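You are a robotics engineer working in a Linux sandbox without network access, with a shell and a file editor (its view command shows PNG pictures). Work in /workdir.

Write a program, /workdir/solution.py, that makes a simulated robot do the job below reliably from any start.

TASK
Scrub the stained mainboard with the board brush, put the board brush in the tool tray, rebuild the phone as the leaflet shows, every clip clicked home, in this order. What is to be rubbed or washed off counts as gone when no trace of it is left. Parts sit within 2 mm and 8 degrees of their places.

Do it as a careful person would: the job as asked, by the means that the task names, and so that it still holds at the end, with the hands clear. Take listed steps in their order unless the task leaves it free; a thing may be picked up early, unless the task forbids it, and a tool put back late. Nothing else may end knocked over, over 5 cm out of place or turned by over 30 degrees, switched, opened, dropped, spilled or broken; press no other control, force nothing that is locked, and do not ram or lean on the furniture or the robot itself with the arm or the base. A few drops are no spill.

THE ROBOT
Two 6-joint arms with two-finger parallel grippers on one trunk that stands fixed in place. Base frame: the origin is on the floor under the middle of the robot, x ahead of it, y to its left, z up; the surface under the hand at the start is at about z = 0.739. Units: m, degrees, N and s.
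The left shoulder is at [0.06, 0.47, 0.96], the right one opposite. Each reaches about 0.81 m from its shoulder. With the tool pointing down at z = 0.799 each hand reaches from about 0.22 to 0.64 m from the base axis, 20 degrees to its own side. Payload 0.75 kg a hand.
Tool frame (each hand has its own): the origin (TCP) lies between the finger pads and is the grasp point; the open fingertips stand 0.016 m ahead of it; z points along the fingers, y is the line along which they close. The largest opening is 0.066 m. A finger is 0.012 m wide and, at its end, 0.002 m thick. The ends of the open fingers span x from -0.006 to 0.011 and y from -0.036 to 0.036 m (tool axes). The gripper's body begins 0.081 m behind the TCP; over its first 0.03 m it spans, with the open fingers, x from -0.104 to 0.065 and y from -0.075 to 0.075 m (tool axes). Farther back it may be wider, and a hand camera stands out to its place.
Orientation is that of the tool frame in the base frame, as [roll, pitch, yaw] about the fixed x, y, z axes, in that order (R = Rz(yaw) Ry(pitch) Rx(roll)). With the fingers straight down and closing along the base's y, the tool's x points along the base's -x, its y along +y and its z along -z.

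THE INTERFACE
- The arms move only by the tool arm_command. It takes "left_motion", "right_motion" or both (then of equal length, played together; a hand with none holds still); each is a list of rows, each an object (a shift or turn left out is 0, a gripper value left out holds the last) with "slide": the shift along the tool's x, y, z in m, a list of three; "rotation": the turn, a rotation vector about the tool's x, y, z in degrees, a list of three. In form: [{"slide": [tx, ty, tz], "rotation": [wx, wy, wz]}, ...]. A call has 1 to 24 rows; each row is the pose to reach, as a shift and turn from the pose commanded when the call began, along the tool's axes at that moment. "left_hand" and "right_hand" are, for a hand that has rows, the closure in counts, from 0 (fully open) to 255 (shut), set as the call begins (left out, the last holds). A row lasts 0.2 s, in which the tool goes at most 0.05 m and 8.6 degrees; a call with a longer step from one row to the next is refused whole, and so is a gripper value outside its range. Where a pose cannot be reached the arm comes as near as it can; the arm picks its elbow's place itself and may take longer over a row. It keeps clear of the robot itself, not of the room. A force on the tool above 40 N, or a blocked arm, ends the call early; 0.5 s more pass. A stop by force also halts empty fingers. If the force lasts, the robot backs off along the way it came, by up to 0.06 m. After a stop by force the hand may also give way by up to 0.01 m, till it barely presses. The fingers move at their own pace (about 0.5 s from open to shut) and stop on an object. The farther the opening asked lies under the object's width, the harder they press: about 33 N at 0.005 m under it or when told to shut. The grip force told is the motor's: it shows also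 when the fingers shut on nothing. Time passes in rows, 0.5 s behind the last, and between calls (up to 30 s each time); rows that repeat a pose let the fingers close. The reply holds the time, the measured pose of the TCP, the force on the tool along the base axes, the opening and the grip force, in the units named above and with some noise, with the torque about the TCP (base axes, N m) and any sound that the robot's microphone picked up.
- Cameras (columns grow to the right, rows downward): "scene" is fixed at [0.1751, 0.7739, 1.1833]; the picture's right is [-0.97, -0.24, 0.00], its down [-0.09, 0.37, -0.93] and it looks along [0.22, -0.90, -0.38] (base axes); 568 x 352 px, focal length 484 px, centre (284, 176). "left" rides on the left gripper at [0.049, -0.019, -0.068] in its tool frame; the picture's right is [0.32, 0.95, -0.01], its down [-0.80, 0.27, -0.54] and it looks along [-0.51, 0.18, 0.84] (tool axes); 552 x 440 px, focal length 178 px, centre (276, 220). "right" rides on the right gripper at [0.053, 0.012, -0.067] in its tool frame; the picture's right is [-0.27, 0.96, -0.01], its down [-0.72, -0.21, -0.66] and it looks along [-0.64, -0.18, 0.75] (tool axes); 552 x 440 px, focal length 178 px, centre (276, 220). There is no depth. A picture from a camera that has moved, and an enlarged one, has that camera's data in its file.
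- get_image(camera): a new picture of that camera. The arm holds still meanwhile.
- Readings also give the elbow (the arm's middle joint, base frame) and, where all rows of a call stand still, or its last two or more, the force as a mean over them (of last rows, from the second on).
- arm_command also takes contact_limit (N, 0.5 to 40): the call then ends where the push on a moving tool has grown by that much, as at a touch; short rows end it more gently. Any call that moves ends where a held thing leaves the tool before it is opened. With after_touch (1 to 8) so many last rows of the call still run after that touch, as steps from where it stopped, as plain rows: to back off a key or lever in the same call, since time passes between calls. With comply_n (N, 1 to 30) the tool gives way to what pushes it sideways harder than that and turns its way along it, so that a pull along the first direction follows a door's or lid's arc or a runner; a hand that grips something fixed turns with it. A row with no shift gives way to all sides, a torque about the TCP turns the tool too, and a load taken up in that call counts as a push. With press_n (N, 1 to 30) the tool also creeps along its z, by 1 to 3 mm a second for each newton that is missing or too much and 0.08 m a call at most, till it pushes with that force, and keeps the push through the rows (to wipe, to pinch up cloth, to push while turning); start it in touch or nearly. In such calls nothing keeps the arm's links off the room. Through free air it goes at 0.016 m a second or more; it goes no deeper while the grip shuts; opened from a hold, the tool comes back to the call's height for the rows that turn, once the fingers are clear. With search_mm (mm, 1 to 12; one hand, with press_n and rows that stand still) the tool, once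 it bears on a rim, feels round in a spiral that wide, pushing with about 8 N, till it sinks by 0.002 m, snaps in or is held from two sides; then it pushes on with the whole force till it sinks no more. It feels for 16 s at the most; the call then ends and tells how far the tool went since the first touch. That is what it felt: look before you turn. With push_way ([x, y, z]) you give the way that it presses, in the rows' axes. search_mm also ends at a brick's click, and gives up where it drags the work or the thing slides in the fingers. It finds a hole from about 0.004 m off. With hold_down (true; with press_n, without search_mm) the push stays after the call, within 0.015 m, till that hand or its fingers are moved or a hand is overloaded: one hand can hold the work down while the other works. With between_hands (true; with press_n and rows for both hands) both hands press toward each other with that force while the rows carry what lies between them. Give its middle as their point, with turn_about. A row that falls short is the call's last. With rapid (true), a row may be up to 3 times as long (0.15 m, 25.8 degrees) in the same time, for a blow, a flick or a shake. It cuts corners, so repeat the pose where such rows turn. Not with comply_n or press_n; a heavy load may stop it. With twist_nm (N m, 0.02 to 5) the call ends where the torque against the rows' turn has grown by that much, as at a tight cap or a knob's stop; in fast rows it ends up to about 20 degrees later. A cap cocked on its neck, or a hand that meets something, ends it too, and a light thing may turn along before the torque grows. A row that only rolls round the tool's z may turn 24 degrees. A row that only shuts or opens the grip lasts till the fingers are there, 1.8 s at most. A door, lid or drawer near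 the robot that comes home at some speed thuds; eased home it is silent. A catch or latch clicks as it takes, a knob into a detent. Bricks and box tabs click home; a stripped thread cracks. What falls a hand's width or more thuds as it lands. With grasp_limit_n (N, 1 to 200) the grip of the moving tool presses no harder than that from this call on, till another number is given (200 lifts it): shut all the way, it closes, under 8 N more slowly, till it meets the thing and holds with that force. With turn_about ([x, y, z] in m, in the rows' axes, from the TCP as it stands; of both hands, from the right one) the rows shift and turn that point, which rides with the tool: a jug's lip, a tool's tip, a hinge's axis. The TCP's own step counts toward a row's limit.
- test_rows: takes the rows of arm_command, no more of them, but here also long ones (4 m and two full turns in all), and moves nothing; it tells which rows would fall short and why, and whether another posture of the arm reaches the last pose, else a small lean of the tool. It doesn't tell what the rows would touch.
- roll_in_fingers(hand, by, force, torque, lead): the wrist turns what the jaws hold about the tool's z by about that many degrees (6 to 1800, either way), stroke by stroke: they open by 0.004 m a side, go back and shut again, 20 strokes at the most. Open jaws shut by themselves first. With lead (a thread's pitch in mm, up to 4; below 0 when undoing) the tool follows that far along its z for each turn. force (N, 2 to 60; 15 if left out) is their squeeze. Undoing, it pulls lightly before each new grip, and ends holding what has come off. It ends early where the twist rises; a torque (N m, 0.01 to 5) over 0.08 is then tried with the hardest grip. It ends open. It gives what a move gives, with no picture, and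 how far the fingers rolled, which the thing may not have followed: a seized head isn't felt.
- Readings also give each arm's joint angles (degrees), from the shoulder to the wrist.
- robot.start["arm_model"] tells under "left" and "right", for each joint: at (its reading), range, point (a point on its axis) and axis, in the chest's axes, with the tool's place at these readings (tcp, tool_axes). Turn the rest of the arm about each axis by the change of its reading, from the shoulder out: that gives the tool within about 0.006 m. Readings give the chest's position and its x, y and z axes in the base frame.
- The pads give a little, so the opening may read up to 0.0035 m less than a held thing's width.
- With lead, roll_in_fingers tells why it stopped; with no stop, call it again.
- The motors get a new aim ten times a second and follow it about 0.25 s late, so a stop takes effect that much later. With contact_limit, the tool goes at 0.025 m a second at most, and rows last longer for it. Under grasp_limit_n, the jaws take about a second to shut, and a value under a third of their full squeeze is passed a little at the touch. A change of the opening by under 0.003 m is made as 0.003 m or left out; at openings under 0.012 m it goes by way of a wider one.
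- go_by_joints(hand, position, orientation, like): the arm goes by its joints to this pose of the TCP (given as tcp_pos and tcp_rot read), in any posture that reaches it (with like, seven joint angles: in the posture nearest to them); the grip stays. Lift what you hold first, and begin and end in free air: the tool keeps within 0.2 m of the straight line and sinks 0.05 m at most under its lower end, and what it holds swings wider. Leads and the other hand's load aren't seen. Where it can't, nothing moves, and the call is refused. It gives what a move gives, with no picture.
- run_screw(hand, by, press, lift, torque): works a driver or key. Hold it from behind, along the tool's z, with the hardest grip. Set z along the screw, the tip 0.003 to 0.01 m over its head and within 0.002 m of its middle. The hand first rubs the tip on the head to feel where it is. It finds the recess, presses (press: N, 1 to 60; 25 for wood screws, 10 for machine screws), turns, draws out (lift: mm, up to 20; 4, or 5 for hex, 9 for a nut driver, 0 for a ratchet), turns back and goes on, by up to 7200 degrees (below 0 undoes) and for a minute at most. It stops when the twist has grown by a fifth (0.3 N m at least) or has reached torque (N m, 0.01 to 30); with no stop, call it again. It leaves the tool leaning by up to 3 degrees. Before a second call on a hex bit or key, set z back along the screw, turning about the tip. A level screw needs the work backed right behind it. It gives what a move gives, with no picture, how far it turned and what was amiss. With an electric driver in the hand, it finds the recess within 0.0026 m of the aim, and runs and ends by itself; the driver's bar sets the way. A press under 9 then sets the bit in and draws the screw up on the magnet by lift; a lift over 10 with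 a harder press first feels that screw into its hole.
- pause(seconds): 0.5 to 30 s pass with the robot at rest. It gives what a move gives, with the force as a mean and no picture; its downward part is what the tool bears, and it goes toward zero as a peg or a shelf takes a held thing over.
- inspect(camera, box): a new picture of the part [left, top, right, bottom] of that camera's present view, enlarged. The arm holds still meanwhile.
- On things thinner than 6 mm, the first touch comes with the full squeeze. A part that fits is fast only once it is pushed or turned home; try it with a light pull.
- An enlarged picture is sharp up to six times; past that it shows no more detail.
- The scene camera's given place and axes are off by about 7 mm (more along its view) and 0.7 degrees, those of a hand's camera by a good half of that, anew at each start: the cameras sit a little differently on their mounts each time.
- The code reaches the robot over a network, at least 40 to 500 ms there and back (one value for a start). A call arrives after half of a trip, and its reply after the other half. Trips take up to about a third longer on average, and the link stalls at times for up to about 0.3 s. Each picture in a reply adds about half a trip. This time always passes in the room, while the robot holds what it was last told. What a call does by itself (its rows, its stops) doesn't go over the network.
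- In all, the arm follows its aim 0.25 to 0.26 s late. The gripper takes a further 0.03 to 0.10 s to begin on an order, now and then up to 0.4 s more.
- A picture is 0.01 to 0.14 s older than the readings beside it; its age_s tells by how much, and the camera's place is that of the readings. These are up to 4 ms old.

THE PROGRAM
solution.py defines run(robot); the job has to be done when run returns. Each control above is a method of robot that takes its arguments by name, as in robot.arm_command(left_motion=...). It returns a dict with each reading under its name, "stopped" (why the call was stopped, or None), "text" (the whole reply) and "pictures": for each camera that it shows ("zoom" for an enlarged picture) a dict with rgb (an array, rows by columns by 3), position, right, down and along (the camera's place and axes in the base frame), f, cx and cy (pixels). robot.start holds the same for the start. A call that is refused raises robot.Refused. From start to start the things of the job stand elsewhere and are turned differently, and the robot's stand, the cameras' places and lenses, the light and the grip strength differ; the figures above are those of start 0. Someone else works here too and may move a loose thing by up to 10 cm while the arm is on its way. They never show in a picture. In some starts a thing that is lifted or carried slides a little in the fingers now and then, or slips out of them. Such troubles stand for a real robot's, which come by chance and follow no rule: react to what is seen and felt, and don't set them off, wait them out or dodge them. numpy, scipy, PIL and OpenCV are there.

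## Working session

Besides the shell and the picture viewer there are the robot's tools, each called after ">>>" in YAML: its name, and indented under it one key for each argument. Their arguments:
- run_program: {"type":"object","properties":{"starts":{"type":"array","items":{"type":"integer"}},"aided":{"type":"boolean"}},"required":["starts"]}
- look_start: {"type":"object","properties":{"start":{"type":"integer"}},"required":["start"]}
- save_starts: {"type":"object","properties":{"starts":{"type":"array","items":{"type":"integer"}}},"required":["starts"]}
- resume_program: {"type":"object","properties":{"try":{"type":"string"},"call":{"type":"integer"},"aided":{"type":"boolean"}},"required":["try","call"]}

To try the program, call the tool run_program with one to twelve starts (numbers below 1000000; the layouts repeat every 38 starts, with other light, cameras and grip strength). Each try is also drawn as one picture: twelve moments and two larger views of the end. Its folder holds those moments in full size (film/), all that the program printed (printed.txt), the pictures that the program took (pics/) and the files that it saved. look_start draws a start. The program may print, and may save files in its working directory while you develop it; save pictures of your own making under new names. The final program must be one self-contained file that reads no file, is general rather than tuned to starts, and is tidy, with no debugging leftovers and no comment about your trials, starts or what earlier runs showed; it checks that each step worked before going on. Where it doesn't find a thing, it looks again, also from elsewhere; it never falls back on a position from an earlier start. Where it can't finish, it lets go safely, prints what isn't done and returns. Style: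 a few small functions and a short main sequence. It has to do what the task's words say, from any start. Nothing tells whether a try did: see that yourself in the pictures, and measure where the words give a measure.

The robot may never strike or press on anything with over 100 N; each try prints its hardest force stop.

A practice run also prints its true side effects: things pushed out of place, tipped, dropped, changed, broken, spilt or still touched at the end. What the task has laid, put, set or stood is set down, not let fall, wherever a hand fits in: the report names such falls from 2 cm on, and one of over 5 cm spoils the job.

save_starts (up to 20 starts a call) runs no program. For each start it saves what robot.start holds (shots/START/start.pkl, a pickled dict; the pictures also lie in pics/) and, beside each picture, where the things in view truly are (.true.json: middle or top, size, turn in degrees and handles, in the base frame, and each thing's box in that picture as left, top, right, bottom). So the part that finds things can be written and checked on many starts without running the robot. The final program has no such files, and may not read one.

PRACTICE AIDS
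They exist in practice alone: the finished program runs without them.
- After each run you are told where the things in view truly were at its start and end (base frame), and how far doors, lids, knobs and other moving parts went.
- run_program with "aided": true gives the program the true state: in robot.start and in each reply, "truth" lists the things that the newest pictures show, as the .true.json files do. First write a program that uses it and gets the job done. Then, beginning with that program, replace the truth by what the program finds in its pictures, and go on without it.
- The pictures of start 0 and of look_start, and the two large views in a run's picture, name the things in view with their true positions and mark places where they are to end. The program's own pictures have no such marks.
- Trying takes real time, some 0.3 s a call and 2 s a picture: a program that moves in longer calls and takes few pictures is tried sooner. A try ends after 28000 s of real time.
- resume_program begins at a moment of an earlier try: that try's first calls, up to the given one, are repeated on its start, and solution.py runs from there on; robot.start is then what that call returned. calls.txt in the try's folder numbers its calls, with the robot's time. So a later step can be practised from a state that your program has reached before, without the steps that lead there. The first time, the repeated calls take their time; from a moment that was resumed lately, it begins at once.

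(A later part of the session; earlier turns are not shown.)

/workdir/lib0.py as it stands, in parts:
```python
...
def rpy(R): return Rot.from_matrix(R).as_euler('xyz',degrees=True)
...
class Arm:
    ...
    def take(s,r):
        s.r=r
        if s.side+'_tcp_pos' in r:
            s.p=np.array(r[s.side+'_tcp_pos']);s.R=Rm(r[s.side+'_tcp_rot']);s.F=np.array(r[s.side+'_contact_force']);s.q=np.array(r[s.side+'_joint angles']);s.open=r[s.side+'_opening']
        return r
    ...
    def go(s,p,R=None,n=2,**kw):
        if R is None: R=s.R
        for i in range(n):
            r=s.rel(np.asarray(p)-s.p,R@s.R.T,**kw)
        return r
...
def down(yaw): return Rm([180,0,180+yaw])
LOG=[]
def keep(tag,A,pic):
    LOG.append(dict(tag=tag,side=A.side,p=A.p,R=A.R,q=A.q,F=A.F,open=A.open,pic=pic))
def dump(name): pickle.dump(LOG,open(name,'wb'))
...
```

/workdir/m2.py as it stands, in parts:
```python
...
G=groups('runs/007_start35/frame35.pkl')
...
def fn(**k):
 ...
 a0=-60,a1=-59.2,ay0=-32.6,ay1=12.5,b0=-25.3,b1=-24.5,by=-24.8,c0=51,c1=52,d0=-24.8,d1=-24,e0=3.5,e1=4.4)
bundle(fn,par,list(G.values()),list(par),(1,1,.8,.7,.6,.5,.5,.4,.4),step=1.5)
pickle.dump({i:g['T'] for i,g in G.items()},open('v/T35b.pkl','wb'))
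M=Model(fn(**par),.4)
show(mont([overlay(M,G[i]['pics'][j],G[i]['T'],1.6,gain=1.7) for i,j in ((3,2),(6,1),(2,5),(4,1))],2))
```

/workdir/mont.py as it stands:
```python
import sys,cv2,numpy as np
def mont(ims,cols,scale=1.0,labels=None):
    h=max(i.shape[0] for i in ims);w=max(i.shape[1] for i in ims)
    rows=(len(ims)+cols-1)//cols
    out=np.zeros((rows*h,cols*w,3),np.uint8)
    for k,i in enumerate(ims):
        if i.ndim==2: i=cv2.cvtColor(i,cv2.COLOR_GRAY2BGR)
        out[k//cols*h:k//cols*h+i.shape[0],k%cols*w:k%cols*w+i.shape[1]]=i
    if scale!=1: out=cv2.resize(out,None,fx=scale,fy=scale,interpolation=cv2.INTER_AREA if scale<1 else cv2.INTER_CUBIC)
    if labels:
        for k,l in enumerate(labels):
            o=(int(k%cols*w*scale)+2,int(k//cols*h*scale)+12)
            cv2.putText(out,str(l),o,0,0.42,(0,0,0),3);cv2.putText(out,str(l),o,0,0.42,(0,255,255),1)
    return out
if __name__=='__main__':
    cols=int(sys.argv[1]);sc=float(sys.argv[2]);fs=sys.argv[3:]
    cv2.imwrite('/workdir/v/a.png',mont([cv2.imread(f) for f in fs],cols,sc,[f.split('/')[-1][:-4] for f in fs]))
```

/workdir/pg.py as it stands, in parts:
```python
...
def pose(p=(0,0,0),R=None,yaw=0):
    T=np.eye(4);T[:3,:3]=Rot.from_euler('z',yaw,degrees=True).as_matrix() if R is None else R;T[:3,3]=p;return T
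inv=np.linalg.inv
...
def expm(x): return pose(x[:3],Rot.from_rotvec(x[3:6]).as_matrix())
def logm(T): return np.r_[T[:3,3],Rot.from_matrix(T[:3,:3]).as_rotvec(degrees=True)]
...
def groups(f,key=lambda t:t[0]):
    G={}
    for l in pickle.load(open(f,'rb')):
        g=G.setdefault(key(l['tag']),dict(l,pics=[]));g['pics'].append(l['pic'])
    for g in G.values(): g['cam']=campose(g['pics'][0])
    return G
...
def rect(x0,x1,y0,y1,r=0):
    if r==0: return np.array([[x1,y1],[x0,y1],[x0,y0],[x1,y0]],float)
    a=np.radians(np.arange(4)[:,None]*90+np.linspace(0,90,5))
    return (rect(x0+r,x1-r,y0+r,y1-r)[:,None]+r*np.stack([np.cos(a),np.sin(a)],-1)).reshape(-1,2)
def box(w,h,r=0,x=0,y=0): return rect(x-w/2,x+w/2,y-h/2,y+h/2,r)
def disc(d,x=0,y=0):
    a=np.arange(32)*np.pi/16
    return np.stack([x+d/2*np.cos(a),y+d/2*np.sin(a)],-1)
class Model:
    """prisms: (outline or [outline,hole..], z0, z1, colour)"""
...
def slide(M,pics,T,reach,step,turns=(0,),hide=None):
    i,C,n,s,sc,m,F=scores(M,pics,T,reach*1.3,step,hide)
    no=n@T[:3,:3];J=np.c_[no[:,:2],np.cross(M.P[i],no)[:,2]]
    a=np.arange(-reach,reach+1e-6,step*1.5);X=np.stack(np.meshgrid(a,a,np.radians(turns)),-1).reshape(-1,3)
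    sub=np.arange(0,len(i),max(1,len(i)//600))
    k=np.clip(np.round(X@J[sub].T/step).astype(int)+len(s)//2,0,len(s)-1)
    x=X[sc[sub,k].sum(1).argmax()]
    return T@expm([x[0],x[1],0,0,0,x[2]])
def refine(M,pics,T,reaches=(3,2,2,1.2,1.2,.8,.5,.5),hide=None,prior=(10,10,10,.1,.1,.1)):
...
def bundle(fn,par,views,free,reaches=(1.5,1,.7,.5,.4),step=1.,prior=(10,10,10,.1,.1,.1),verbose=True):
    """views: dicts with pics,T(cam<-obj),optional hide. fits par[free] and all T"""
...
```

View /workdir/v/a.png

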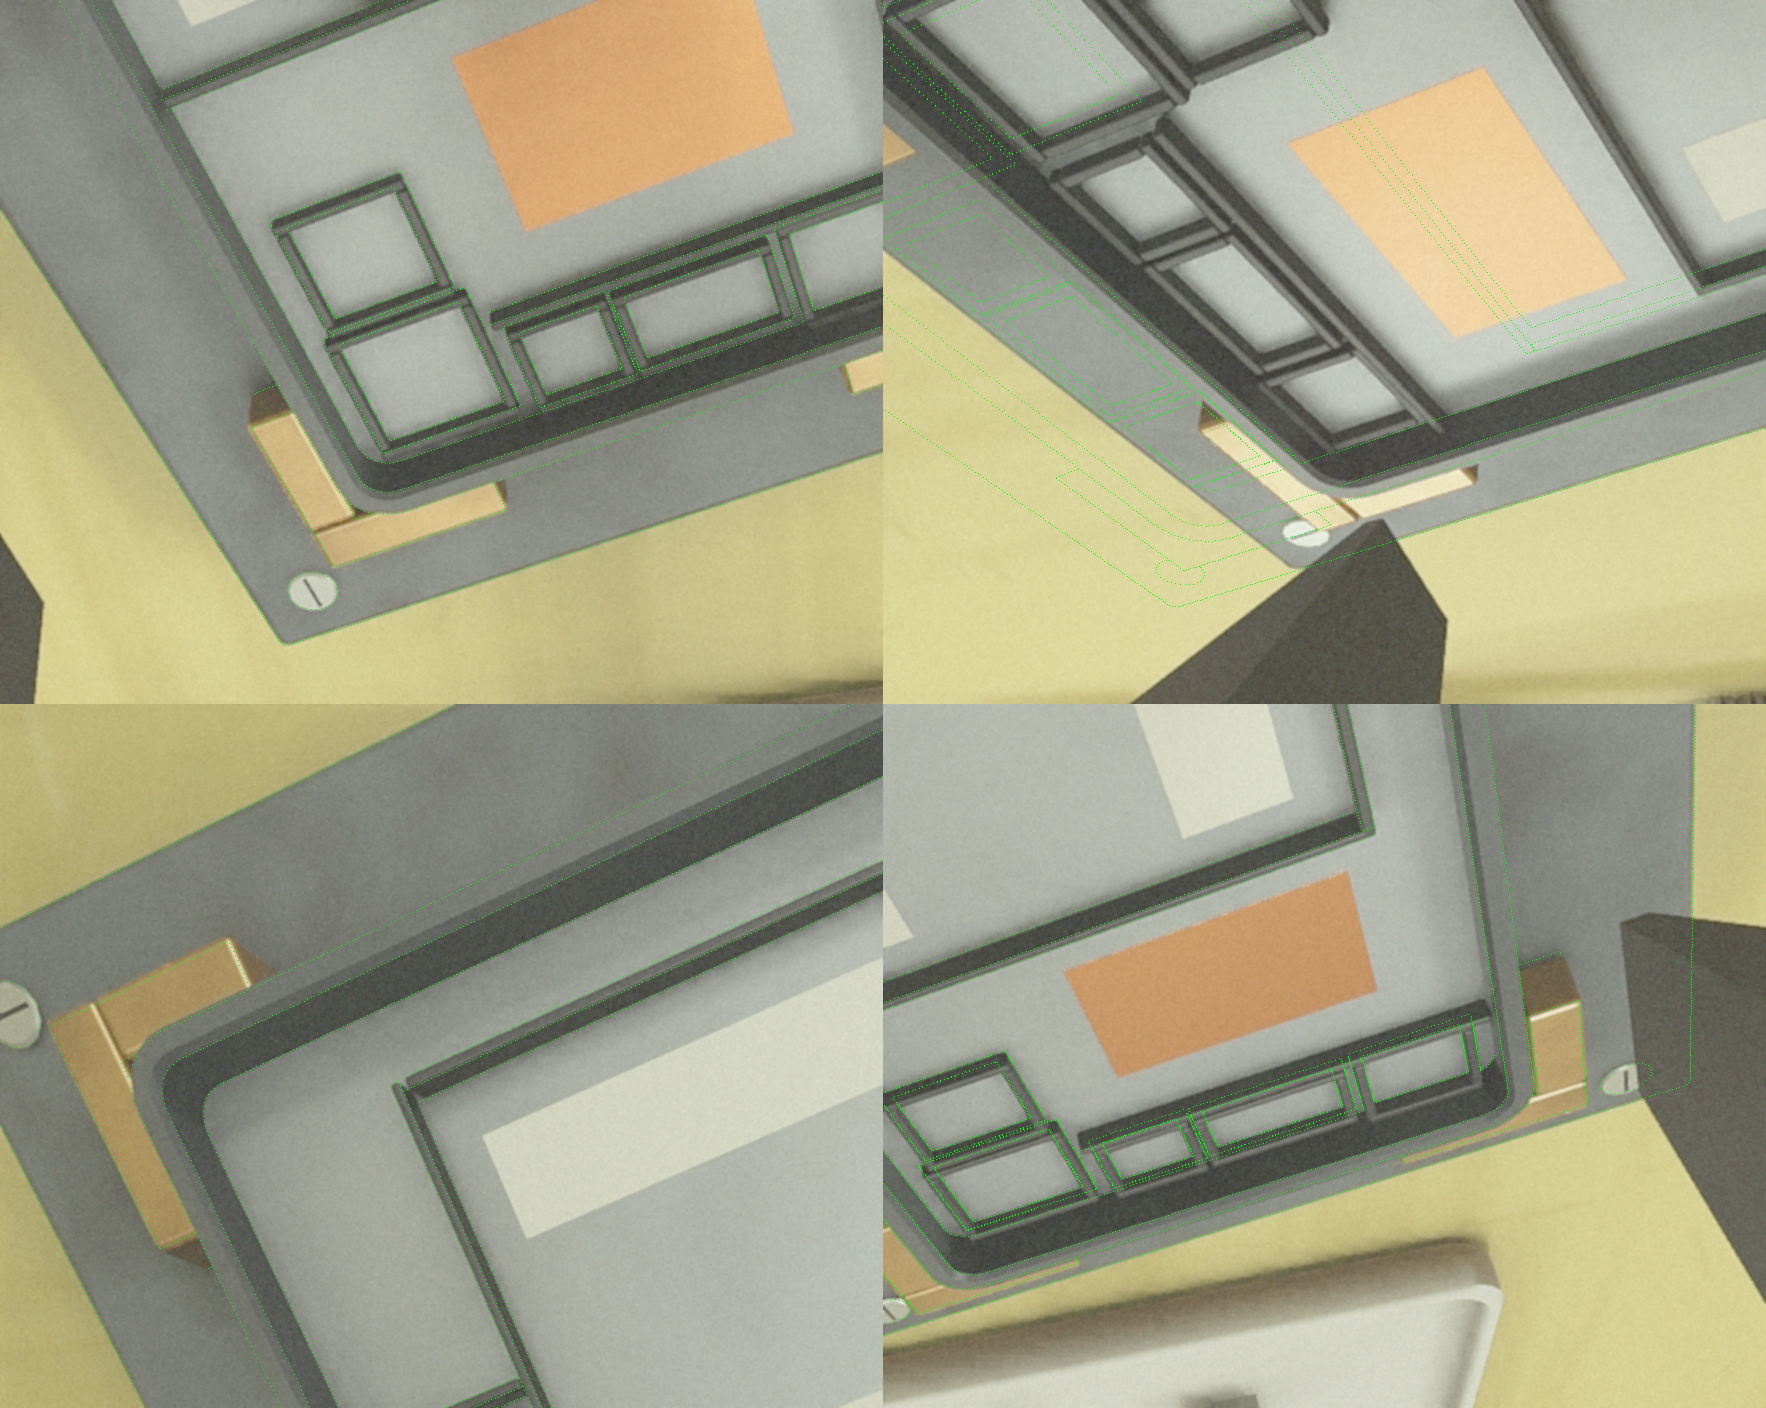

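```bash
cd /workdir; python3 - <<'E'
s=open('m2.py').read()
s=s.replace("bundle(fn,par,list(G.values()),list(par),(1,1,.8,.7,.6,.5,.5,.4,.4),step=1.5)",
"""par.update(jw=193,jh=109.1,wi=146.8,hi=64.8,bx0=61,bx1=77,bx2=82,by0=20,by1=36,by2=41,zb=6.2,t=1,zp=5.5,zr=6,mX=-63.5,sY=6.5,mW=13.8,b0=-25.4,b1=-24.4,c0=50.9,c1=51.9,cX=-67,a0=-60.2,a1=-59.2)
M=Model(fn(**par),1.5);F=pose([419,-172,752],yaw=-88)
for i,g in G.items():
    best=[]
    for dx in (-8,0,8):
      for rx in (-.025,0,.025):
        T=slide(M,g['pics'],inv(g['cam'])@F@expm([dx,0,0,rx,-.035,0]),8,.5,(-2,0,2))
        T,q=refine(M,g['pics'],T,(3,3,2,2,1.5,1,1,.6));best.append((q,T))
    q,g['T']=max(best,key=lambda b:b[0]);print(i,q,logm(inv(pose([414,-167,752],yaw=-88))@g['cam']@g['T']))
bundle(fn,par,list(G.values()),[k for k in par if k not in ('wo','ho','ro')],(.7,.6,.5,.5,.4,.4,.3),step=1.5)""")
s=s.replace("1.6,gain","1.3,gain")
open('m2.py','w').write(s)
E
time python3 m2.py
```

```text
0 0.33457760791672825 [ 7.02  5.3   1.35  0.17 -2.79  0.67]
1 0.3588030125891063 [ 3.26  7.87  4.14  1.08 -2.21  0.61]
2 0.4118076538492512 [12.41  7.12  1.41  0.13 -3.2  -0.5 ]
3 0.3407807476027813 [ 1.86  3.67  2.27  0.15 -2.27  0.77]
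4 0.3442235192132673 [-2.75 -5.11 -0.16 -0.83 -1.33  1.97]
5 0.33770749010344414 [ 1.2  -1.66  1.56 -0.29 -2.04  0.98]
6 0.3652637871232321 [ 4.91 -2.86  3.14 -0.74 -2.49  1.01]
7 0.3751013927103317 [ 2.47  5.67  1.78  0.22 -2.43  0.92]
8 0.34813897469683974 [ 8.72  2.82  0.62 -0.21 -2.76  0.98]
9 0.3866521530554946 [ 9.61  3.    5.45  0.17 -2.74  0.39]
rms 0.037 jw=192.05, jh=108.62, jx=-0.00, jy=-0.05, zj=-0.09, wi=146.06, hi=64.59, ri=3.41, zt=8.78, zo=3.42, sd=5.86, sx=88.44, sy=46.72, zs=0.89, bx0=60.53, bx1=76.42, bx2=81.86, by0=19.87, by1=35.75, by2=40.76, zb=6.64, t=0.96, zp=5.33, zr=5.90, mX=-63.15, mY=21.89, mW=13.85, mH=13.84, wX=-47.66, wY=21.89, wW=11.84, wH=11.85, sX=-66.62, sY=6.49, sW=8.86, sH=8.88, eX=-66.62, eY=-7.98, eW=8.37, eH=14.83, cX=-66.62, cY=-23.90, cW=10.84, cH=10.88, a0=-59.95, a1=-59.02, ay0=-32.58, ay1=12.75, b0=-25.42, b1=-24.45, by=-24.83, c0=50.72, c1=51.69, d0=-24.90, d1=-23.89, e0=3.46, e1=4.50
real	0m44.494s
user	0m53.368s
sys	0m0.881s
```

View /workdir/v/a.png

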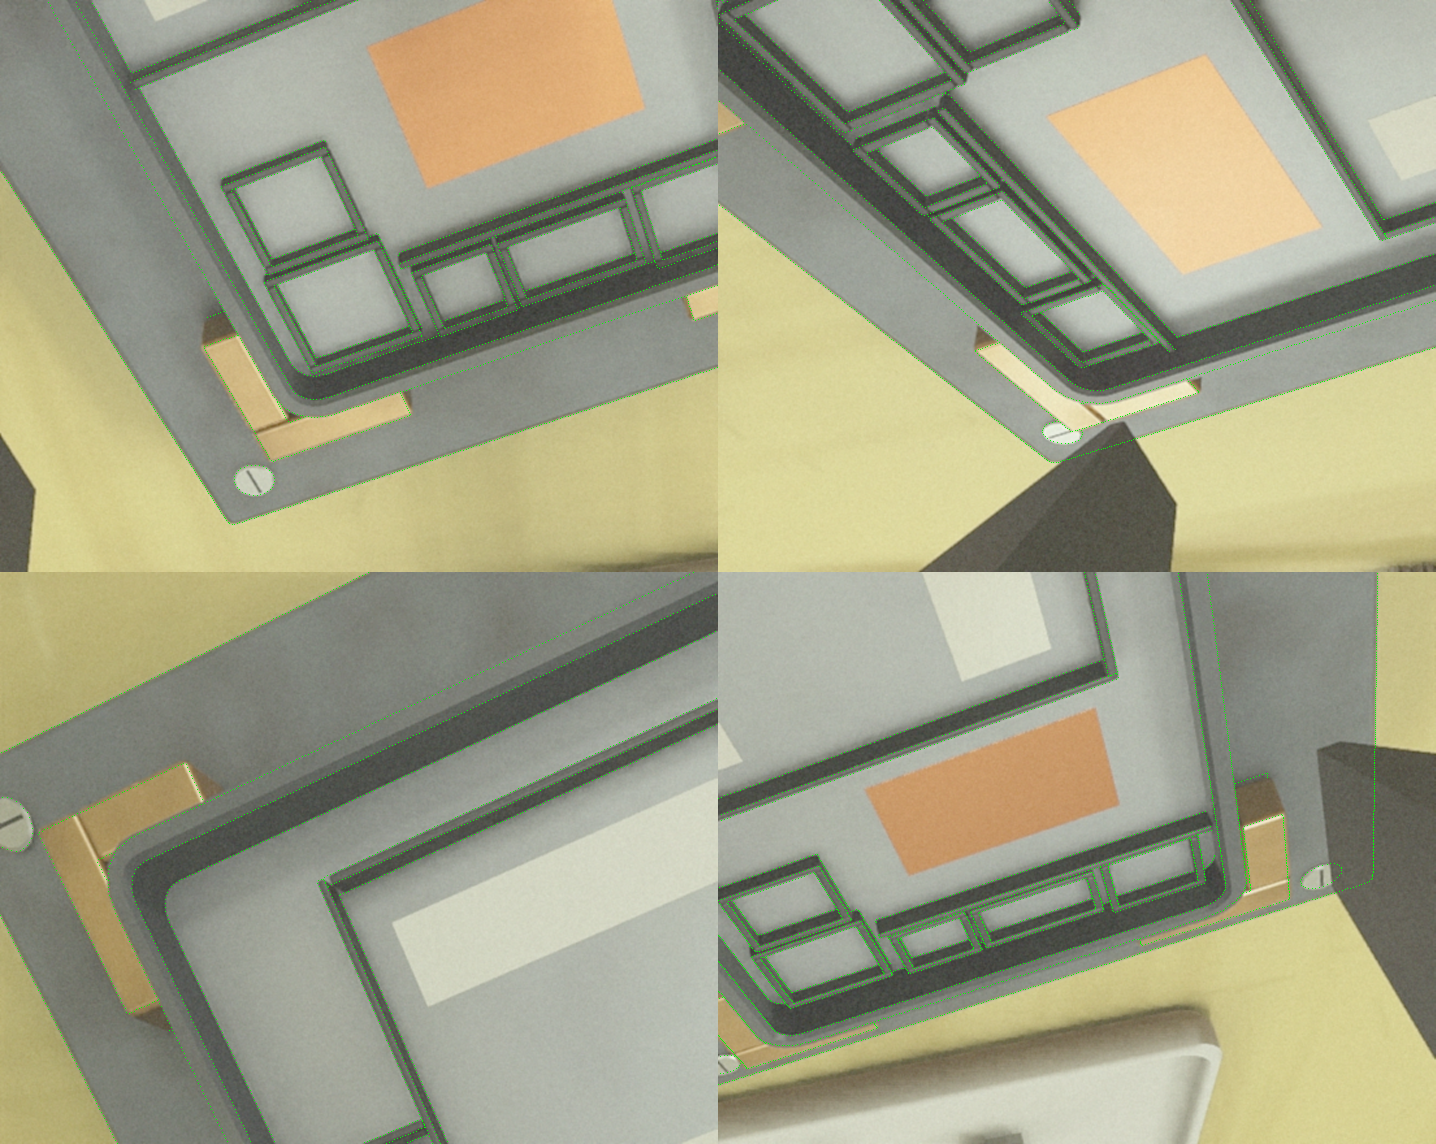

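```bash
cd /workdir
cat > geo.py <<'E'
from pg import *
FLOOR=3.4
def frame():
    l=[(box(193.3,109.3,1),None,-.1,70),(box(147,65,3.5),None,FLOOR,130),([box(152,70,6),box(147,65,3.5)],None,8.8,45),(rect(-52,-32,-22,6),None,FLOOR+.02,(210,125,65)),(rect(-20,46,-19,-9),None,FLOOR+.02,230),(rect(-20,46,17,27),None,FLOOR+.02,230)]
    l+=[(disc(5.9,a*89,b*47),None,.9,170) for a in (-1,1) for b in (-1,1)]
    l+=[(np.array([[61,36],[77,36],[77,20],[82,20],[82,41],[61,41.]])*[a,b],-.1,6.5,(170,115,55)) for a in (-1,1) for b in (-1,1)]
    for x,y,w,h in ((-63.5,22,14,14),(-48,22,12,12),(-67,6.5,9,9),(-67,-8,8.5,15),(-67,-24,11,11)):
        l.append(([box(w+2,h+2,0,x,y),box(w,h,0,x,y)],FLOOR,FLOOR+1.8,35))
    l+=[(rect(*r),FLOOR,FLOOR+2.4,35) for r in ((-60.3,-59.3,-32.5,12.8),(-25.55,-24.55,-25,32.5),(51,52,-25,32.5),(-25,51,-25,-24),(52,73.5,3.5,4.5))]
    return l
E
cat > kin.py <<'E'
import numpy as np
from scipy.spatial.transform import Rotation as Rot
def eul(s,a): return Rot.from_euler(s,a,degrees=True).as_matrix()
UP=np.hypot(300,60);BEND=np.degrees(np.arctan2(60,300))
def fk(side,q):
    s=1 if side=='right' else -1
    Rz=eul('z',s*q[0]);Rf=Rz@eul('y',q[1]+q[2]-90);R=Rf@eul('XYX',[s*q[3],q[4],s*q[5]])
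    T=np.eye(4);T[:3,:3]=R@eul('y',90)
    T[:3,3]=np.array([60,-470*s,960])+Rz@eul('y',q[1])@[60,0,300]+300*Rf[:,0]+199.8*R[:,0]
    return T
def ik(side,T):
    s=1 if side=='right' else -1
    w=T[:3,3]-199.8*T[:3,2]-[60,-470*s,960];r=np.hypot(*w[:2]);d=np.linalg.norm(w)
    q1=np.degrees(np.arctan2(w[1],w[0]))
    q2=np.degrees(np.arctan2(r,w[2])-np.arccos(np.clip((UP**2+d*d-300**2)/(2*UP*d),-1,1)))-BEND
    q3=np.degrees(np.arccos(np.clip((d*d-UP**2-300**2)/(600*UP),-1,1)))+BEND
    a=Rot.from_matrix(eul('ZY',[q1,q2+q3-90]).T@T[:3,:3]@eul('y',-90)).as_euler('XYX',degrees=True)
    return np.array([s*q1,q2,q3,s*a[0],a[1],s*a[2]])
E
python3 -c "
from pg import *
from kin import *
G=groups('runs/007_start35/frame35.pkl')
for g in list(G.values())[:5]: print(ik('right',pose(g['p']*1000,g['R']))-np.delete(g['q'],2))
d=pickle.load(open('shots/3/start.pkl','rb'));m=d['arm_model']['left'];print(fk('left',np.delete(m['at'],2)),m['tcp'])
"
cat lib0.py kin.py > solution.py; cat >> solution.py <<'E'
def run(robot):
    R=Arm(robot,'right')
    R.go([0.44,-0.13,0.85],down(30))
    C=np.eye(4);C[:3,:3]=down(30);C[:3,3]=[435,-120,815]
    R.take(robot.go_by_joints(hand='right',position=list(C[:3,3]/1000),orientation=list(rpy(C[:3,:3]))))
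    st={'C':C}
    def play(Ts,tag):
        rows=[]
        for T in Ts:
            D=np.linalg.inv(st['C'])@T
            rows.append({'slide':list(D[:3,3]/1000),'rotation':list(Rot.from_matrix(D[:3,:3]).as_rotvec(degrees=True))})
        R.take(robot.arm_command(right_motion=rows));st['C']=Ts[-1]
        keep((len(LOG),tag),R,robot.inspect(camera='right',box=[150,0,426,220])['pictures']['zoom']);LOG[-1]['C']=st['C']
    def sh(d):
        T=C.copy();T[:3,3]+=d;return T
    t=time.time()
    for ax in range(3):
        for k in [0,2,4,6,8,10,9,8,7,6,5,4,3,2,1,0,-1,-2,-2.5,-3,-3.5,-4,-4,-4]:
            play([sh(np.eye(3)[ax]*k)],'xyz'[ax])
    rng=np.random.default_rng(0)
    for i in range(10):
        d=rng.uniform(-3,3,3)
        q=ik('right',sh(d))
        play([sh(d+rng.uniform(-1,1,3)*15+[0,0,10])]*2+[fk('right',q+np.array([1,-1,1,2,2,2])*0.6*(1-k/14)*(-1)**k) for k in range(15)],'dither')
    for i in range(10):
        d=rng.uniform(-3,3,3)
        q=ik('right',sh(d))
        play([sh(d+rng.uniform(-1,1,3)*15+[0,0,10])]*2+[fk('right',q+np.array([1,-1.3,-1,2,2,2])*k) for k in (1,1,.7,.4,.2,.1,0,0)],'same')
    print(time.time()-t)
    dump('steps.pkl')
E
```

```text
[ 0.06 -0.08  0.19 -0.08 -0.05  0.05]
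[ 0.06 -0.    0.06 -0.09  0.01  0.12]
[-0.   -0.48  0.82 -0.06 -0.35  0.01]
[-0.07 -0.16  0.13  0.06 -0.05 -0.1 ]
[-0.02 -0.17  0.16  0.18 -0.03 -0.11]
[[  -1.      0.     -0.02  398.93]
 [   0.      1.      0.01  246.44]
 [   0.02    0.01   -1.   1026.21]
 [   0.      0.      0.      1.  ]] [0.3987, 0.2467, 0.0663]
```

>>> run_program:
  starts: [35]
  aided: true

```text
start 35: the program ran to its end; ended at 184 s after 187 calls; force stops 0; side effects: none; picture: runs/008_start35/film.png
truly, at the start (base frame, m): board brush middle [0.285, -0.037, 0.74], turned -112.0 degrees; stained mainboard middle [0.471, 0.143, 0.746], turned -100.0 degrees; tool tray top [0.224, -0.307, 0.736], turned -99.0 degrees; earpiece middle [0.561, -0.005, 0.747], turned -100.0 degrees; charging board middle [0.497, 0.065, 0.747], turned 86.0 degrees; flat battery middle [0.386, -0.388, 0.747], turned -96.0 degrees; wide camera middle [0.465, 0.001, 0.739], turned 36.0 degrees; loudspeaker middle [0.434, 0.07, 0.747], turned -116.0 degrees; link ribbon middle [0.305, -0.376, 0.746], turned 84.0 degrees; board shield middle [0.321, -0.494, 0.746], turned 62.0 degrees; fingerprint sensor middle [0.429, 0.016, 0.746], turned 88.0 degrees; back cover middle [0.457, -0.449, 0.749], turned 76.0 degrees; camera bezel middle [0.387, -0.5, 0.746], turned 77.0 degrees; small parts tray middle [0.507, 0.086, 0.739], turned -100.0 degrees; phone frame middle [0.414, -0.167, 0.756], turned -88.0 degrees; phone jig middle [0.414, -0.167, 0.745], turned -88.0 degrees
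truly, at the end (base frame, m): board brush middle [0.285, -0.037, 0.74], turned -112.0 degrees; stained mainboard middle [0.471, 0.143, 0.746], turned -100.0 degrees; tool tray top [0.224, -0.307, 0.736], turned -99.0 degrees; earpiece middle [0.561, -0.005, 0.747], turned -100.0 degrees; coin motor middle [0.571, 0.047, 0.747], turned 96.0 degrees; charging board middle [0.497, 0.065, 0.747], turned 86.0 degrees; flat battery middle [0.386, -0.388, 0.747], turned -96.0 degrees; main camera middle [0.511, -0.146, 0.735], turned 139.0 degrees; wide camera middle [0.465, 0.001, 0.739], turned 36.0 degrees; selfie camera middle [0.502, 0.007, 0.747], turned 65.0 degrees; loudspeaker middle [0.434, 0.07, 0.747], turned -116.0 degrees; board shield middle [0.321, -0.494, 0.746], turned 62.0 degrees; fingerprint sensor middle [0.429, 0.016, 0.746], turned 88.0 degrees; back cover middle [0.457, -0.449, 0.749], turned 76.0 degrees; camera bezel middle [0.387, -0.5, 0.746], turned 77.0 degrees; phone frame middle [0.414, -0.167, 0.756], turned -88.0 degrees
117.96087741851807
```

```bash
cd /workdir; cat > a3.py <<'E'
from geo import *
from kin import *
G=groups('runs/008_start35/steps.pkl')
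M=Model(frame(),1.5);F=pose([414,-167,752],yaw=-88)
off=None;out=[]
for i,g in G.items():
    if off is None:
        T=slide(M,g['pics'],inv(g['cam'])@F@expm([5,5,1.5,0,-.04,.012]),8,.4,(-1,0,1));T,q=refine(M,g['pics'],T)
        X=inv(pose(g['p']*1000,g['R']))@g['cam']
    else: T=slide(M,g['pics'],inv(g['cam'])@off,3,.2)
    T,q=refine(M,g['pics'],T,(1,.7,.5,.4));off=g['cam']@T
    true=F@inv(T)@inv(X);rd=pose(g['p']*1000,g['R'])
    out.append((g['tag'][1],g['C'],rd,true,g['q'],g['F']))
    print(g['tag'][1],'%.2f'%q,'cmd',g['C'][:3,3]-[435,-120,815],'rd-cmd',(rd-g['C'])[:3,3].round(1),'tr-rd',(true-rd)[:3,3].round(1),'q-cmd',(np.delete(g['q'],2)-ik('right',g['C'])).round(1),'qt-q',(ik('right',true)-ik('right',g['cam']@inv(X))).round(2)) if i%2==0 or i>71 else 0
pickle.dump(out,open('v/steps.pkl','wb'))
E
python3 a3.py | sed 's/  */ /g'
```

```text
x 0.19 cmd [0. 0. 0.] rd-cmd [-0.6 -3.1 -5.4] tr-rd [-6.1 0.7 -1.5] q-cmd [-0.2 0.6 0.1 -0. 0.1 -0.6] qt-q [-0.31 -1.57 3.35 2.44 -3.3 -0.68]
x 0.19 cmd [4. 0. 0.] rd-cmd [-6. -4.2 -9.4] tr-rd [-5.8 0.8 -1.7] q-cmd [ 0.1 0.5 1. -0. -0.1 -0.3] qt-q [-0.35 -1.65 3.45 2.45 -3.38 -0.71]
x 0.19 cmd [8. 0. 0.] rd-cmd [-6.5 -2.6 -9.2] tr-rd [-5.8 1. -1.7] q-cmd [ 0.3 0.7 0.8 -0. -0. 0.1] qt-q [-0.35 -1.6 3.4 2.44 -3.31 -0.71]
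x 0.18 cmd [9. 0. 0.] rd-cmd [-6.5 -2.3 -9.2] tr-rd [-6.1 0.5 -1.5] q-cmd [ 0.3 0.7 0.7 -0. 0. 0.1] qt-q [-0.29 -1.64 3.41 2.39 -3.3 -0.63]
x 0.18 cmd [7. 0. 0.] rd-cmd [-4.6 -2.4 -9.2] tr-rd [-6. 0.6 -1.5] q-cmd [ 0.1 0.9 0.2 -0. 0.4 -0.1] qt-q [-0.29 -1.65 3.43 2.39 -3.32 -0.63]
x 0.19 cmd [5. 0. 0.] rd-cmd [ -3.3 -3.2 -11. ] tr-rd [-5.9 0.7 -1.7] q-cmd [-0. 1.2 0. -0. 0.2 -0.2] qt-q [-0.31 -1.58 3.34 2.45 -3.3 -0.67]
x 0.20 cmd [3. 0. 0.] rd-cmd [ -2.3 -4.2 -12.9] tr-rd [-6. 0.7 -1.6] q-cmd [-0.2 1.5 -0. -0. 0.2 -0.4] qt-q [-0.38 -1.58 3.32 2.48 -3.28 -0.76]
x 0.20 cmd [1. 0. 0.] rd-cmd [ -1.9 -5.4 -15.1] tr-rd [-5.9 0.7 -1.5] q-cmd [-0.2 1.8 -0.1 -0. 0.2 -0.5] qt-q [-0.35 -1.62 3.4 2.48 -3.35 -0.74]
x 0.22 cmd [-1. 0. 0.] rd-cmd [ -3.5 -6.2 -18.3] tr-rd [-6. 0.7 -1.6] q-cmd [-0.2 2. 0. -0. 0.1 -0.5] qt-q [-0.33 -1.56 3.31 2.45 -3.35 -0.72]
x 0.22 cmd [-2.5 0. 0. ] rd-cmd [ -2.7 -6.6 -18.7] tr-rd [-6. 0.5 -1.6] q-cmd [-0.3 2.1 0.1 -0. 0.1 -0.6] qt-q [-0.32 -1.63 3.43 2.46 -3.41 -0.71]
x 0.23 cmd [-3.5 0. 0. ] rd-cmd [ -2.7 -6.6 -18.2] tr-rd [-5.8 0.6 -1.5] q-cmd [-0.4 2.1 -0. -0. 0.2 -0.6] qt-q [-0.29 -1.61 3.36 2.41 -3.36 -0.65]
x 0.23 cmd [-4. 0. 0.] rd-cmd [ -2.7 -6.7 -18.6] tr-rd [-5.9 0.7 -1.4] q-cmd [-0.3 2.1 0.1 -0. 0.1 -0.6] qt-q [-0.3 -1.57 3.37 2.42 -3.41 -0.69]
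y 0.22 cmd [0. 0. 0.] rd-cmd [ -6.7 -6.8 -17.6] tr-rd [-5.9 0.8 -1.7] q-cmd [-0. 1.6 0.9 -0. -0.1 -0.3] qt-q [-0.3 -1.58 3.36 2.41 -3.39 -0.67]
y 0.20 cmd [0. 4. 0.] rd-cmd [ -3.5 -7.6 -13.2] tr-rd [-5.8 1.2 -0.8] q-cmd [-0.3 1.1 0.9 -0. -0.1 -0.5] qt-q [-0.34 -1.64 3.45 2.44 -3.42 -0.71]
y 0.19 cmd [0. 8. 0.] rd-cmd [-2.6 -6.8 -8.8] tr-rd [-6.1 0.6 -1.7] q-cmd [-0.4 0.6 0.9 -0. -0.1 -0.6] qt-q [-0.27 -1.54 3.31 2.37 -3.32 -0.62]
y 0.19 cmd [0. 9. 0.] rd-cmd [-3.7 -5.4 -8.9] tr-rd [-5.7 0.9 -1.6] q-cmd [-0.2 0.6 0.7 -0. 0. -0.5] qt-q [-0.29 -1.6 3.39 2.36 -3.37 -0.63]
y 0.19 cmd [0. 7. 0.] rd-cmd [-3.6 -3.3 -8.9] tr-rd [-5.7 0.8 -1.6] q-cmd [ 0. 0.9 0.2 -0. 0.3 -0.3] qt-q [-0.3 -1.63 3.43 2.39 -3.4 -0.65]
y 0.21 cmd [0. 5. 0.] rd-cmd [ -3.9 -1.8 -10.5] tr-rd [-6.1 0.7 -1.9] q-cmd [ 0.2 1.2 0. -0. 0.1 -0.1] qt-q [-0.29 -1.58 3.35 2.38 -3.35 -0.65]
y 0.21 cmd [0. 3. 0.] rd-cmd [ -5. -1.5 -12.5] tr-rd [-6.1 0.6 -1.9] q-cmd [ 0.2 1.4 0. -0. 0.1 0. ] qt-q [-0.26 -1.56 3.33 2.34 -3.35 -0.6 ]
y 0.22 cmd [0. 1. 0.] rd-cmd [ -6.5 -2.9 -16.4] tr-rd [-6.1 0.7 -1.5] q-cmd [ 0.3 1.7 0.4 -0. -0. 0.1] qt-q [-0.28 -1.62 3.43 2.36 -3.42 -0.63]
y 0.22 cmd [ 0. -1. 0.] rd-cmd [ -6.7 -3.2 -18.1] tr-rd [-6.1 0.8 -1.8] q-cmd [ 0.3 1.9 0.3 -0. 0. 0.1] qt-q [-0.33 -1.58 3.37 2.44 -3.43 -0.7 ]
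y 0.23 cmd [ 0. -2.5 0. ] rd-cmd [ -6.7 -3.3 -18.7] tr-rd [-5.8 0.6 -1.7] q-cmd [ 0.2 2. 0.2 -0. -0. 0.1] qt-q [-0.3 -1.62 3.36 2.42 -3.37 -0.67]
y 0.23 cmd [ 0. -3.5 0. ] rd-cmd [ -6.7 -2.3 -18.7] tr-rd [-5.8 0.6 -1.7] q-cmd [ 0.3 2.1 -0. -0. 0.1 0.2] qt-q [-0.31 -1.62 3.36 2.43 -3.37 -0.68]
y 0.23 cmd [ 0. -4. 0.] rd-cmd [ -6.6 -2.5 -18.2] tr-rd [-6. 0.7 -1.5] q-cmd [ 0.3 2.1 0. -0. 0.1 0.1] qt-q [-0.31 -1.54 3.26 2.39 -3.33 -0.66]
z 0.22 cmd [0. 0. 0.] rd-cmd [ -6.9 -6.7 -17.9] tr-rd [-6. 0.6 -1.6] q-cmd [-0. 1.6 0.9 -0. -0.1 -0.2] qt-q [-0.32 -1.57 3.31 2.41 -3.36 -0.68]
z 0.23 cmd [0. 0. 4.] rd-cmd [ -7.2 -7.1 -20.6] tr-rd [-6.1 0.7 -1.5] q-cmd [-0. 2. 0.8 -0. -0. -0.2] qt-q [-0.32 -1.58 3.35 2.39 -3.42 -0.67]
z 0.22 cmd [0. 0. 8.] rd-cmd [ -7.2 -7.2 -22.8] tr-rd [-6.1 0.9 -1.7] q-cmd [-0. 2.2 0.7 -0. -0.1 -0.2] qt-q [-0.31 -1.64 3.46 2.4 -3.46 -0.68]
z 0.22 cmd [0. 0. 9.] rd-cmd [ -7.1 -6.9 -21.1] tr-rd [-6.3 0.6 -1.6] q-cmd [-0. 2. 0.8 -0. 0. -0.2] qt-q [-0.27 -1.67 3.49 2.34 -3.46 -0.63]
z 0.21 cmd [0. 0. 7.] rd-cmd [ -6.6 -6.5 -19.1] tr-rd [-6.1 0.8 -1.6] q-cmd [-0. 1.8 0.7 -0. 0.2 -0.2] qt-q [-0.27 -1.63 3.37 2.35 -3.37 -0.62]
z 0.21 cmd [0. 0. 5.] rd-cmd [ -6.1 -6.1 -17. ] tr-rd [-6.2 0.7 -1.7] q-cmd [-0. 1.7 0.6 -0. 0.1 -0.2] qt-q [-0.29 -1.65 3.42 2.39 -3.42 -0.66]
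z 0.22 cmd [0. 0. 3.] rd-cmd [ -5.7 -5.7 -15.1] tr-rd [-6. 0.8 -1.6] q-cmd [-0. 1.5 0.5 -0. 0.2 -0.2] qt-q [-0.3 -1.63 3.45 2.41 -3.46 -0.67]
z 0.21 cmd [0. 0. 1.] rd-cmd [ -4.7 -4.7 -13.1] tr-rd [-6.1 0.6 -1.6] q-cmd [-0. 1.3 0.4 -0. 0.2 -0.2] qt-q [-0.34 -1.6 3.36 2.42 -3.39 -0.69]
z 0.21 cmd [ 0. 0. -1.] rd-cmd [ -4.2 -4.5 -11. ] tr-rd [-6. 0.9 -1.7] q-cmd [-0. 1.1 0.4 -0. 0.2 -0.2] qt-q [-0.31 -1.6 3.43 2.39 -3.44 -0.66]
z 0.21 cmd [ 0. 0. -2.5] rd-cmd [-3.8 -4. -9.5] tr-rd [-5.9 0.8 -1.7] q-cmd [-0. 1. 0.3 -0. 0.2 -0.2] qt-q [-0.31 -1.64 3.46 2.43 -3.43 -0.68]
z 0.20 cmd [ 0. 0. -3.5] rd-cmd [-3.5 -3.7 -8.7] tr-rd [-6. 0.7 -1.5] q-cmd [-0. 0.9 0.3 -0. 0.2 -0.2] qt-q [-0.32 -1.64 3.46 2.43 -3.44 -0.7 ]
z 0.19 cmd [ 0. 0. -4.] rd-cmd [-2.9 -3. -8.1] tr-rd [-6. 0.6 -1.6] q-cmd [-0. 0.8 0.3 -0. 0.1 -0.2] qt-q [-0.32 -1.62 3.4 2.42 -3.38 -0.7 ]
dither 0.21 cmd [ 0.82 -1.38 -2.75] rd-cmd [-4.5 -4.1 -9.3] tr-rd [-6. 0.7 -1.8] q-cmd [ 0.1 0.7 0.7 -0. 0. -0.1] qt-q [-0.3 -1.58 3.36 2.4 -3.38 -0.66]
dither 0.22 cmd [0.64 1.38 0.26] rd-cmd [ -5.5 -4.7 -18.3] tr-rd [-6.1 0.6 -1.6] q-cmd [ 0. 1.9 0.4 0.1 -0.1 -0.1] qt-q [-0.33 -1.63 3.42 2.44 -3.4 -0.71]
dither 0.20 cmd [ 2.14 -2.8 1.38] rd-cmd [ -3.6 -4.3 -12.3] tr-rd [-5.9 0.6 -1.5] q-cmd [-0.1 1.1 0.6 0.1 -0.3 -0.1] qt-q [-0.33 -1.61 3.39 2.48 -3.38 -0.74]
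dither 0.21 cmd [-1.2 -0.46 -2.83] rd-cmd [ -3.9 -4. -10. ] tr-rd [-6. 0.5 -1.7] q-cmd [-0.1 1. 0.5 -0. 0.2 -0.1] qt-q [-0.3 -1.62 3.4 2.41 -3.4 -0.68]
dither 0.20 cmd [ 0.69 -0.7 2.98] rd-cmd [ -4.6 -7.5 -17.4] tr-rd [-6.1 0.7 -1.6] q-cmd [-0.2 1.8 0.4 -0.2 0.3 -0.1] qt-q [-0.35 -1.64 3.42 2.47 -3.39 -0.74]
dither 0.20 cmd [ 1.13 -0.67 -2.19] rd-cmd [ -4.8 -5.3 -12.4] tr-rd [-5.8 0.5 -1.8] q-cmd [-0.1 1.2 0.5 -0.1 0.3 -0.1] qt-q [-0.34 -1.59 3.34 2.46 -3.34 -0.72]
dither 0.21 cmd [-0.08 2.34 2.6 ] rd-cmd [ -5.3 -5.5 -15. ] tr-rd [-6.1 0.8 -1.6] q-cmd [-0. 1.4 0.6 -0.1 0.1 -0. ] qt-q [-0.28 -1.62 3.4 2.38 -3.41 -0.62]
dither 0.22 cmd [ 0.57 -0.97 -0.65] rd-cmd [ -4.5 -5.9 -15. ] tr-rd [-5.9 0.7 -1.6] q-cmd [-0.1 1.5 0.5 -0.2 0. -0.2] qt-q [-0.34 -1.59 3.33 2.44 -3.35 -0.7 ]
dither 0.22 cmd [-2.5 2. 1.72] rd-cmd [ -4.5 -4.9 -16.7] tr-rd [-6.2 0.5 -1.7] q-cmd [-0.1 1.7 0.4 -0.1 -0.2 -0.2] qt-q [-0.28 -1.66 3.49 2.36 -3.49 -0.62]
dither 0.23 cmd [-0.98 -2.1 -0.3 ] rd-cmd [ -5.3 -5.6 -17.5] tr-rd [-5.8 0.6 -1.6] q-cmd [-0.1 1.8 0.5 -0. -0.1 -0. ] qt-q [-0.29 -1.6 3.37 2.38 -3.42 -0.64]
same 0.20 cmd [-0.57 -1.81 -2.46] rd-cmd [-2.8 -0.9 -4.9] tr-rd [-6.1 0.4 -1.9] q-cmd [ 0.2 0.6 0.1 -0.1 0.2 0.3] qt-q [-0.28 -1.54 3.26 2.37 -3.29 -0.59]
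same 0.21 cmd [-1.8 2.65 -0.81] rd-cmd [-4.3 0.5 -6.5] tr-rd [-6.1 0.7 -1.8] q-cmd [ 0.4 0.8 -0.1 -0. 0.3 0.4] qt-q [-0.26 -1.61 3.43 2.34 -3.46 -0.58]
same 0.20 cmd [-0.36 2.73 -0. ] rd-cmd [-4.4 0.4 -5.8] tr-rd [-5.9 0.8 -1.9] q-cmd [ 0.3 0.7 -0. 0.1 0.3 0.5] qt-q [-0.26 -1.64 3.46 2.35 -3.45 -0.59]
same 0.19 cmd [ 2.69 -0.24 1.55] rd-cmd [-3.7 -0.3 -5.9] tr-rd [-5.8 0.7 -1.5] q-cmd [ 0.1 0.6 0.2 0.4 -0. -0. ] qt-q [-0.32 -1.61 3.4 2.41 -3.35 -0.68]
same 0.20 cmd [-0.51 1.41 1.27] rd-cmd [-3.2 0.6 -5.7] tr-rd [-6. 0.6 -1.7] q-cmd [ 0.2 0.8 -0.2 0.3 0.3 0.1] qt-q [-0.27 -1.55 3.31 2.36 -3.38 -0.61]
same 0.19 cmd [ 2.56 2.81 -2.91] rd-cmd [ -5. -2. -10.7] tr-rd [-5.8 0.7 -1.8] q-cmd [0.1 1.1 0.2 0.1 0.1 0.3] qt-q [-0.31 -1.59 3.33 2.41 -3.32 -0.67]
same 0.21 cmd [-2.11 2.84 2.34] rd-cmd [ -4.8 -1.2 -10.3] tr-rd [-6.1 0.9 -1.8] q-cmd [0.2 1.1 0.1 0.1 0.1 0.4] qt-q [-0.27 -1.62 3.43 2.35 -3.47 -0.61]
same 0.19 cmd [ 1.81 2.54 -1.4 ] rd-cmd [-3.8 -1.1 -6.9] tr-rd [-6. 0.6 -1.9] q-cmd [ 0.1 0.7 0.3 0.1 -0.1 0.1] qt-q [-0.3 -1.6 3.38 2.4 -3.37 -0.65]
same 0.21 cmd [-2.76 1.39 0.69] rd-cmd [-4.1 -0.4 -6.4] tr-rd [-6.2 0.9 -1.9] q-cmd [ 0.4 0.7 0.3 -0. -0. 0.3] qt-q [-0.26 -1.58 3.37 2.29 -3.44 -0.56]
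same 0.18 cmd [1.55 0.08 2.57] rd-cmd [-3.7 0.4 -5.6] tr-rd [-5.9 0.9 -1.7] q-cmd [0.2 0.6 0. 0.4 0.1 0.3] qt-q [-0.29 -1.57 3.36 2.38 -3.36 -0.65]
```

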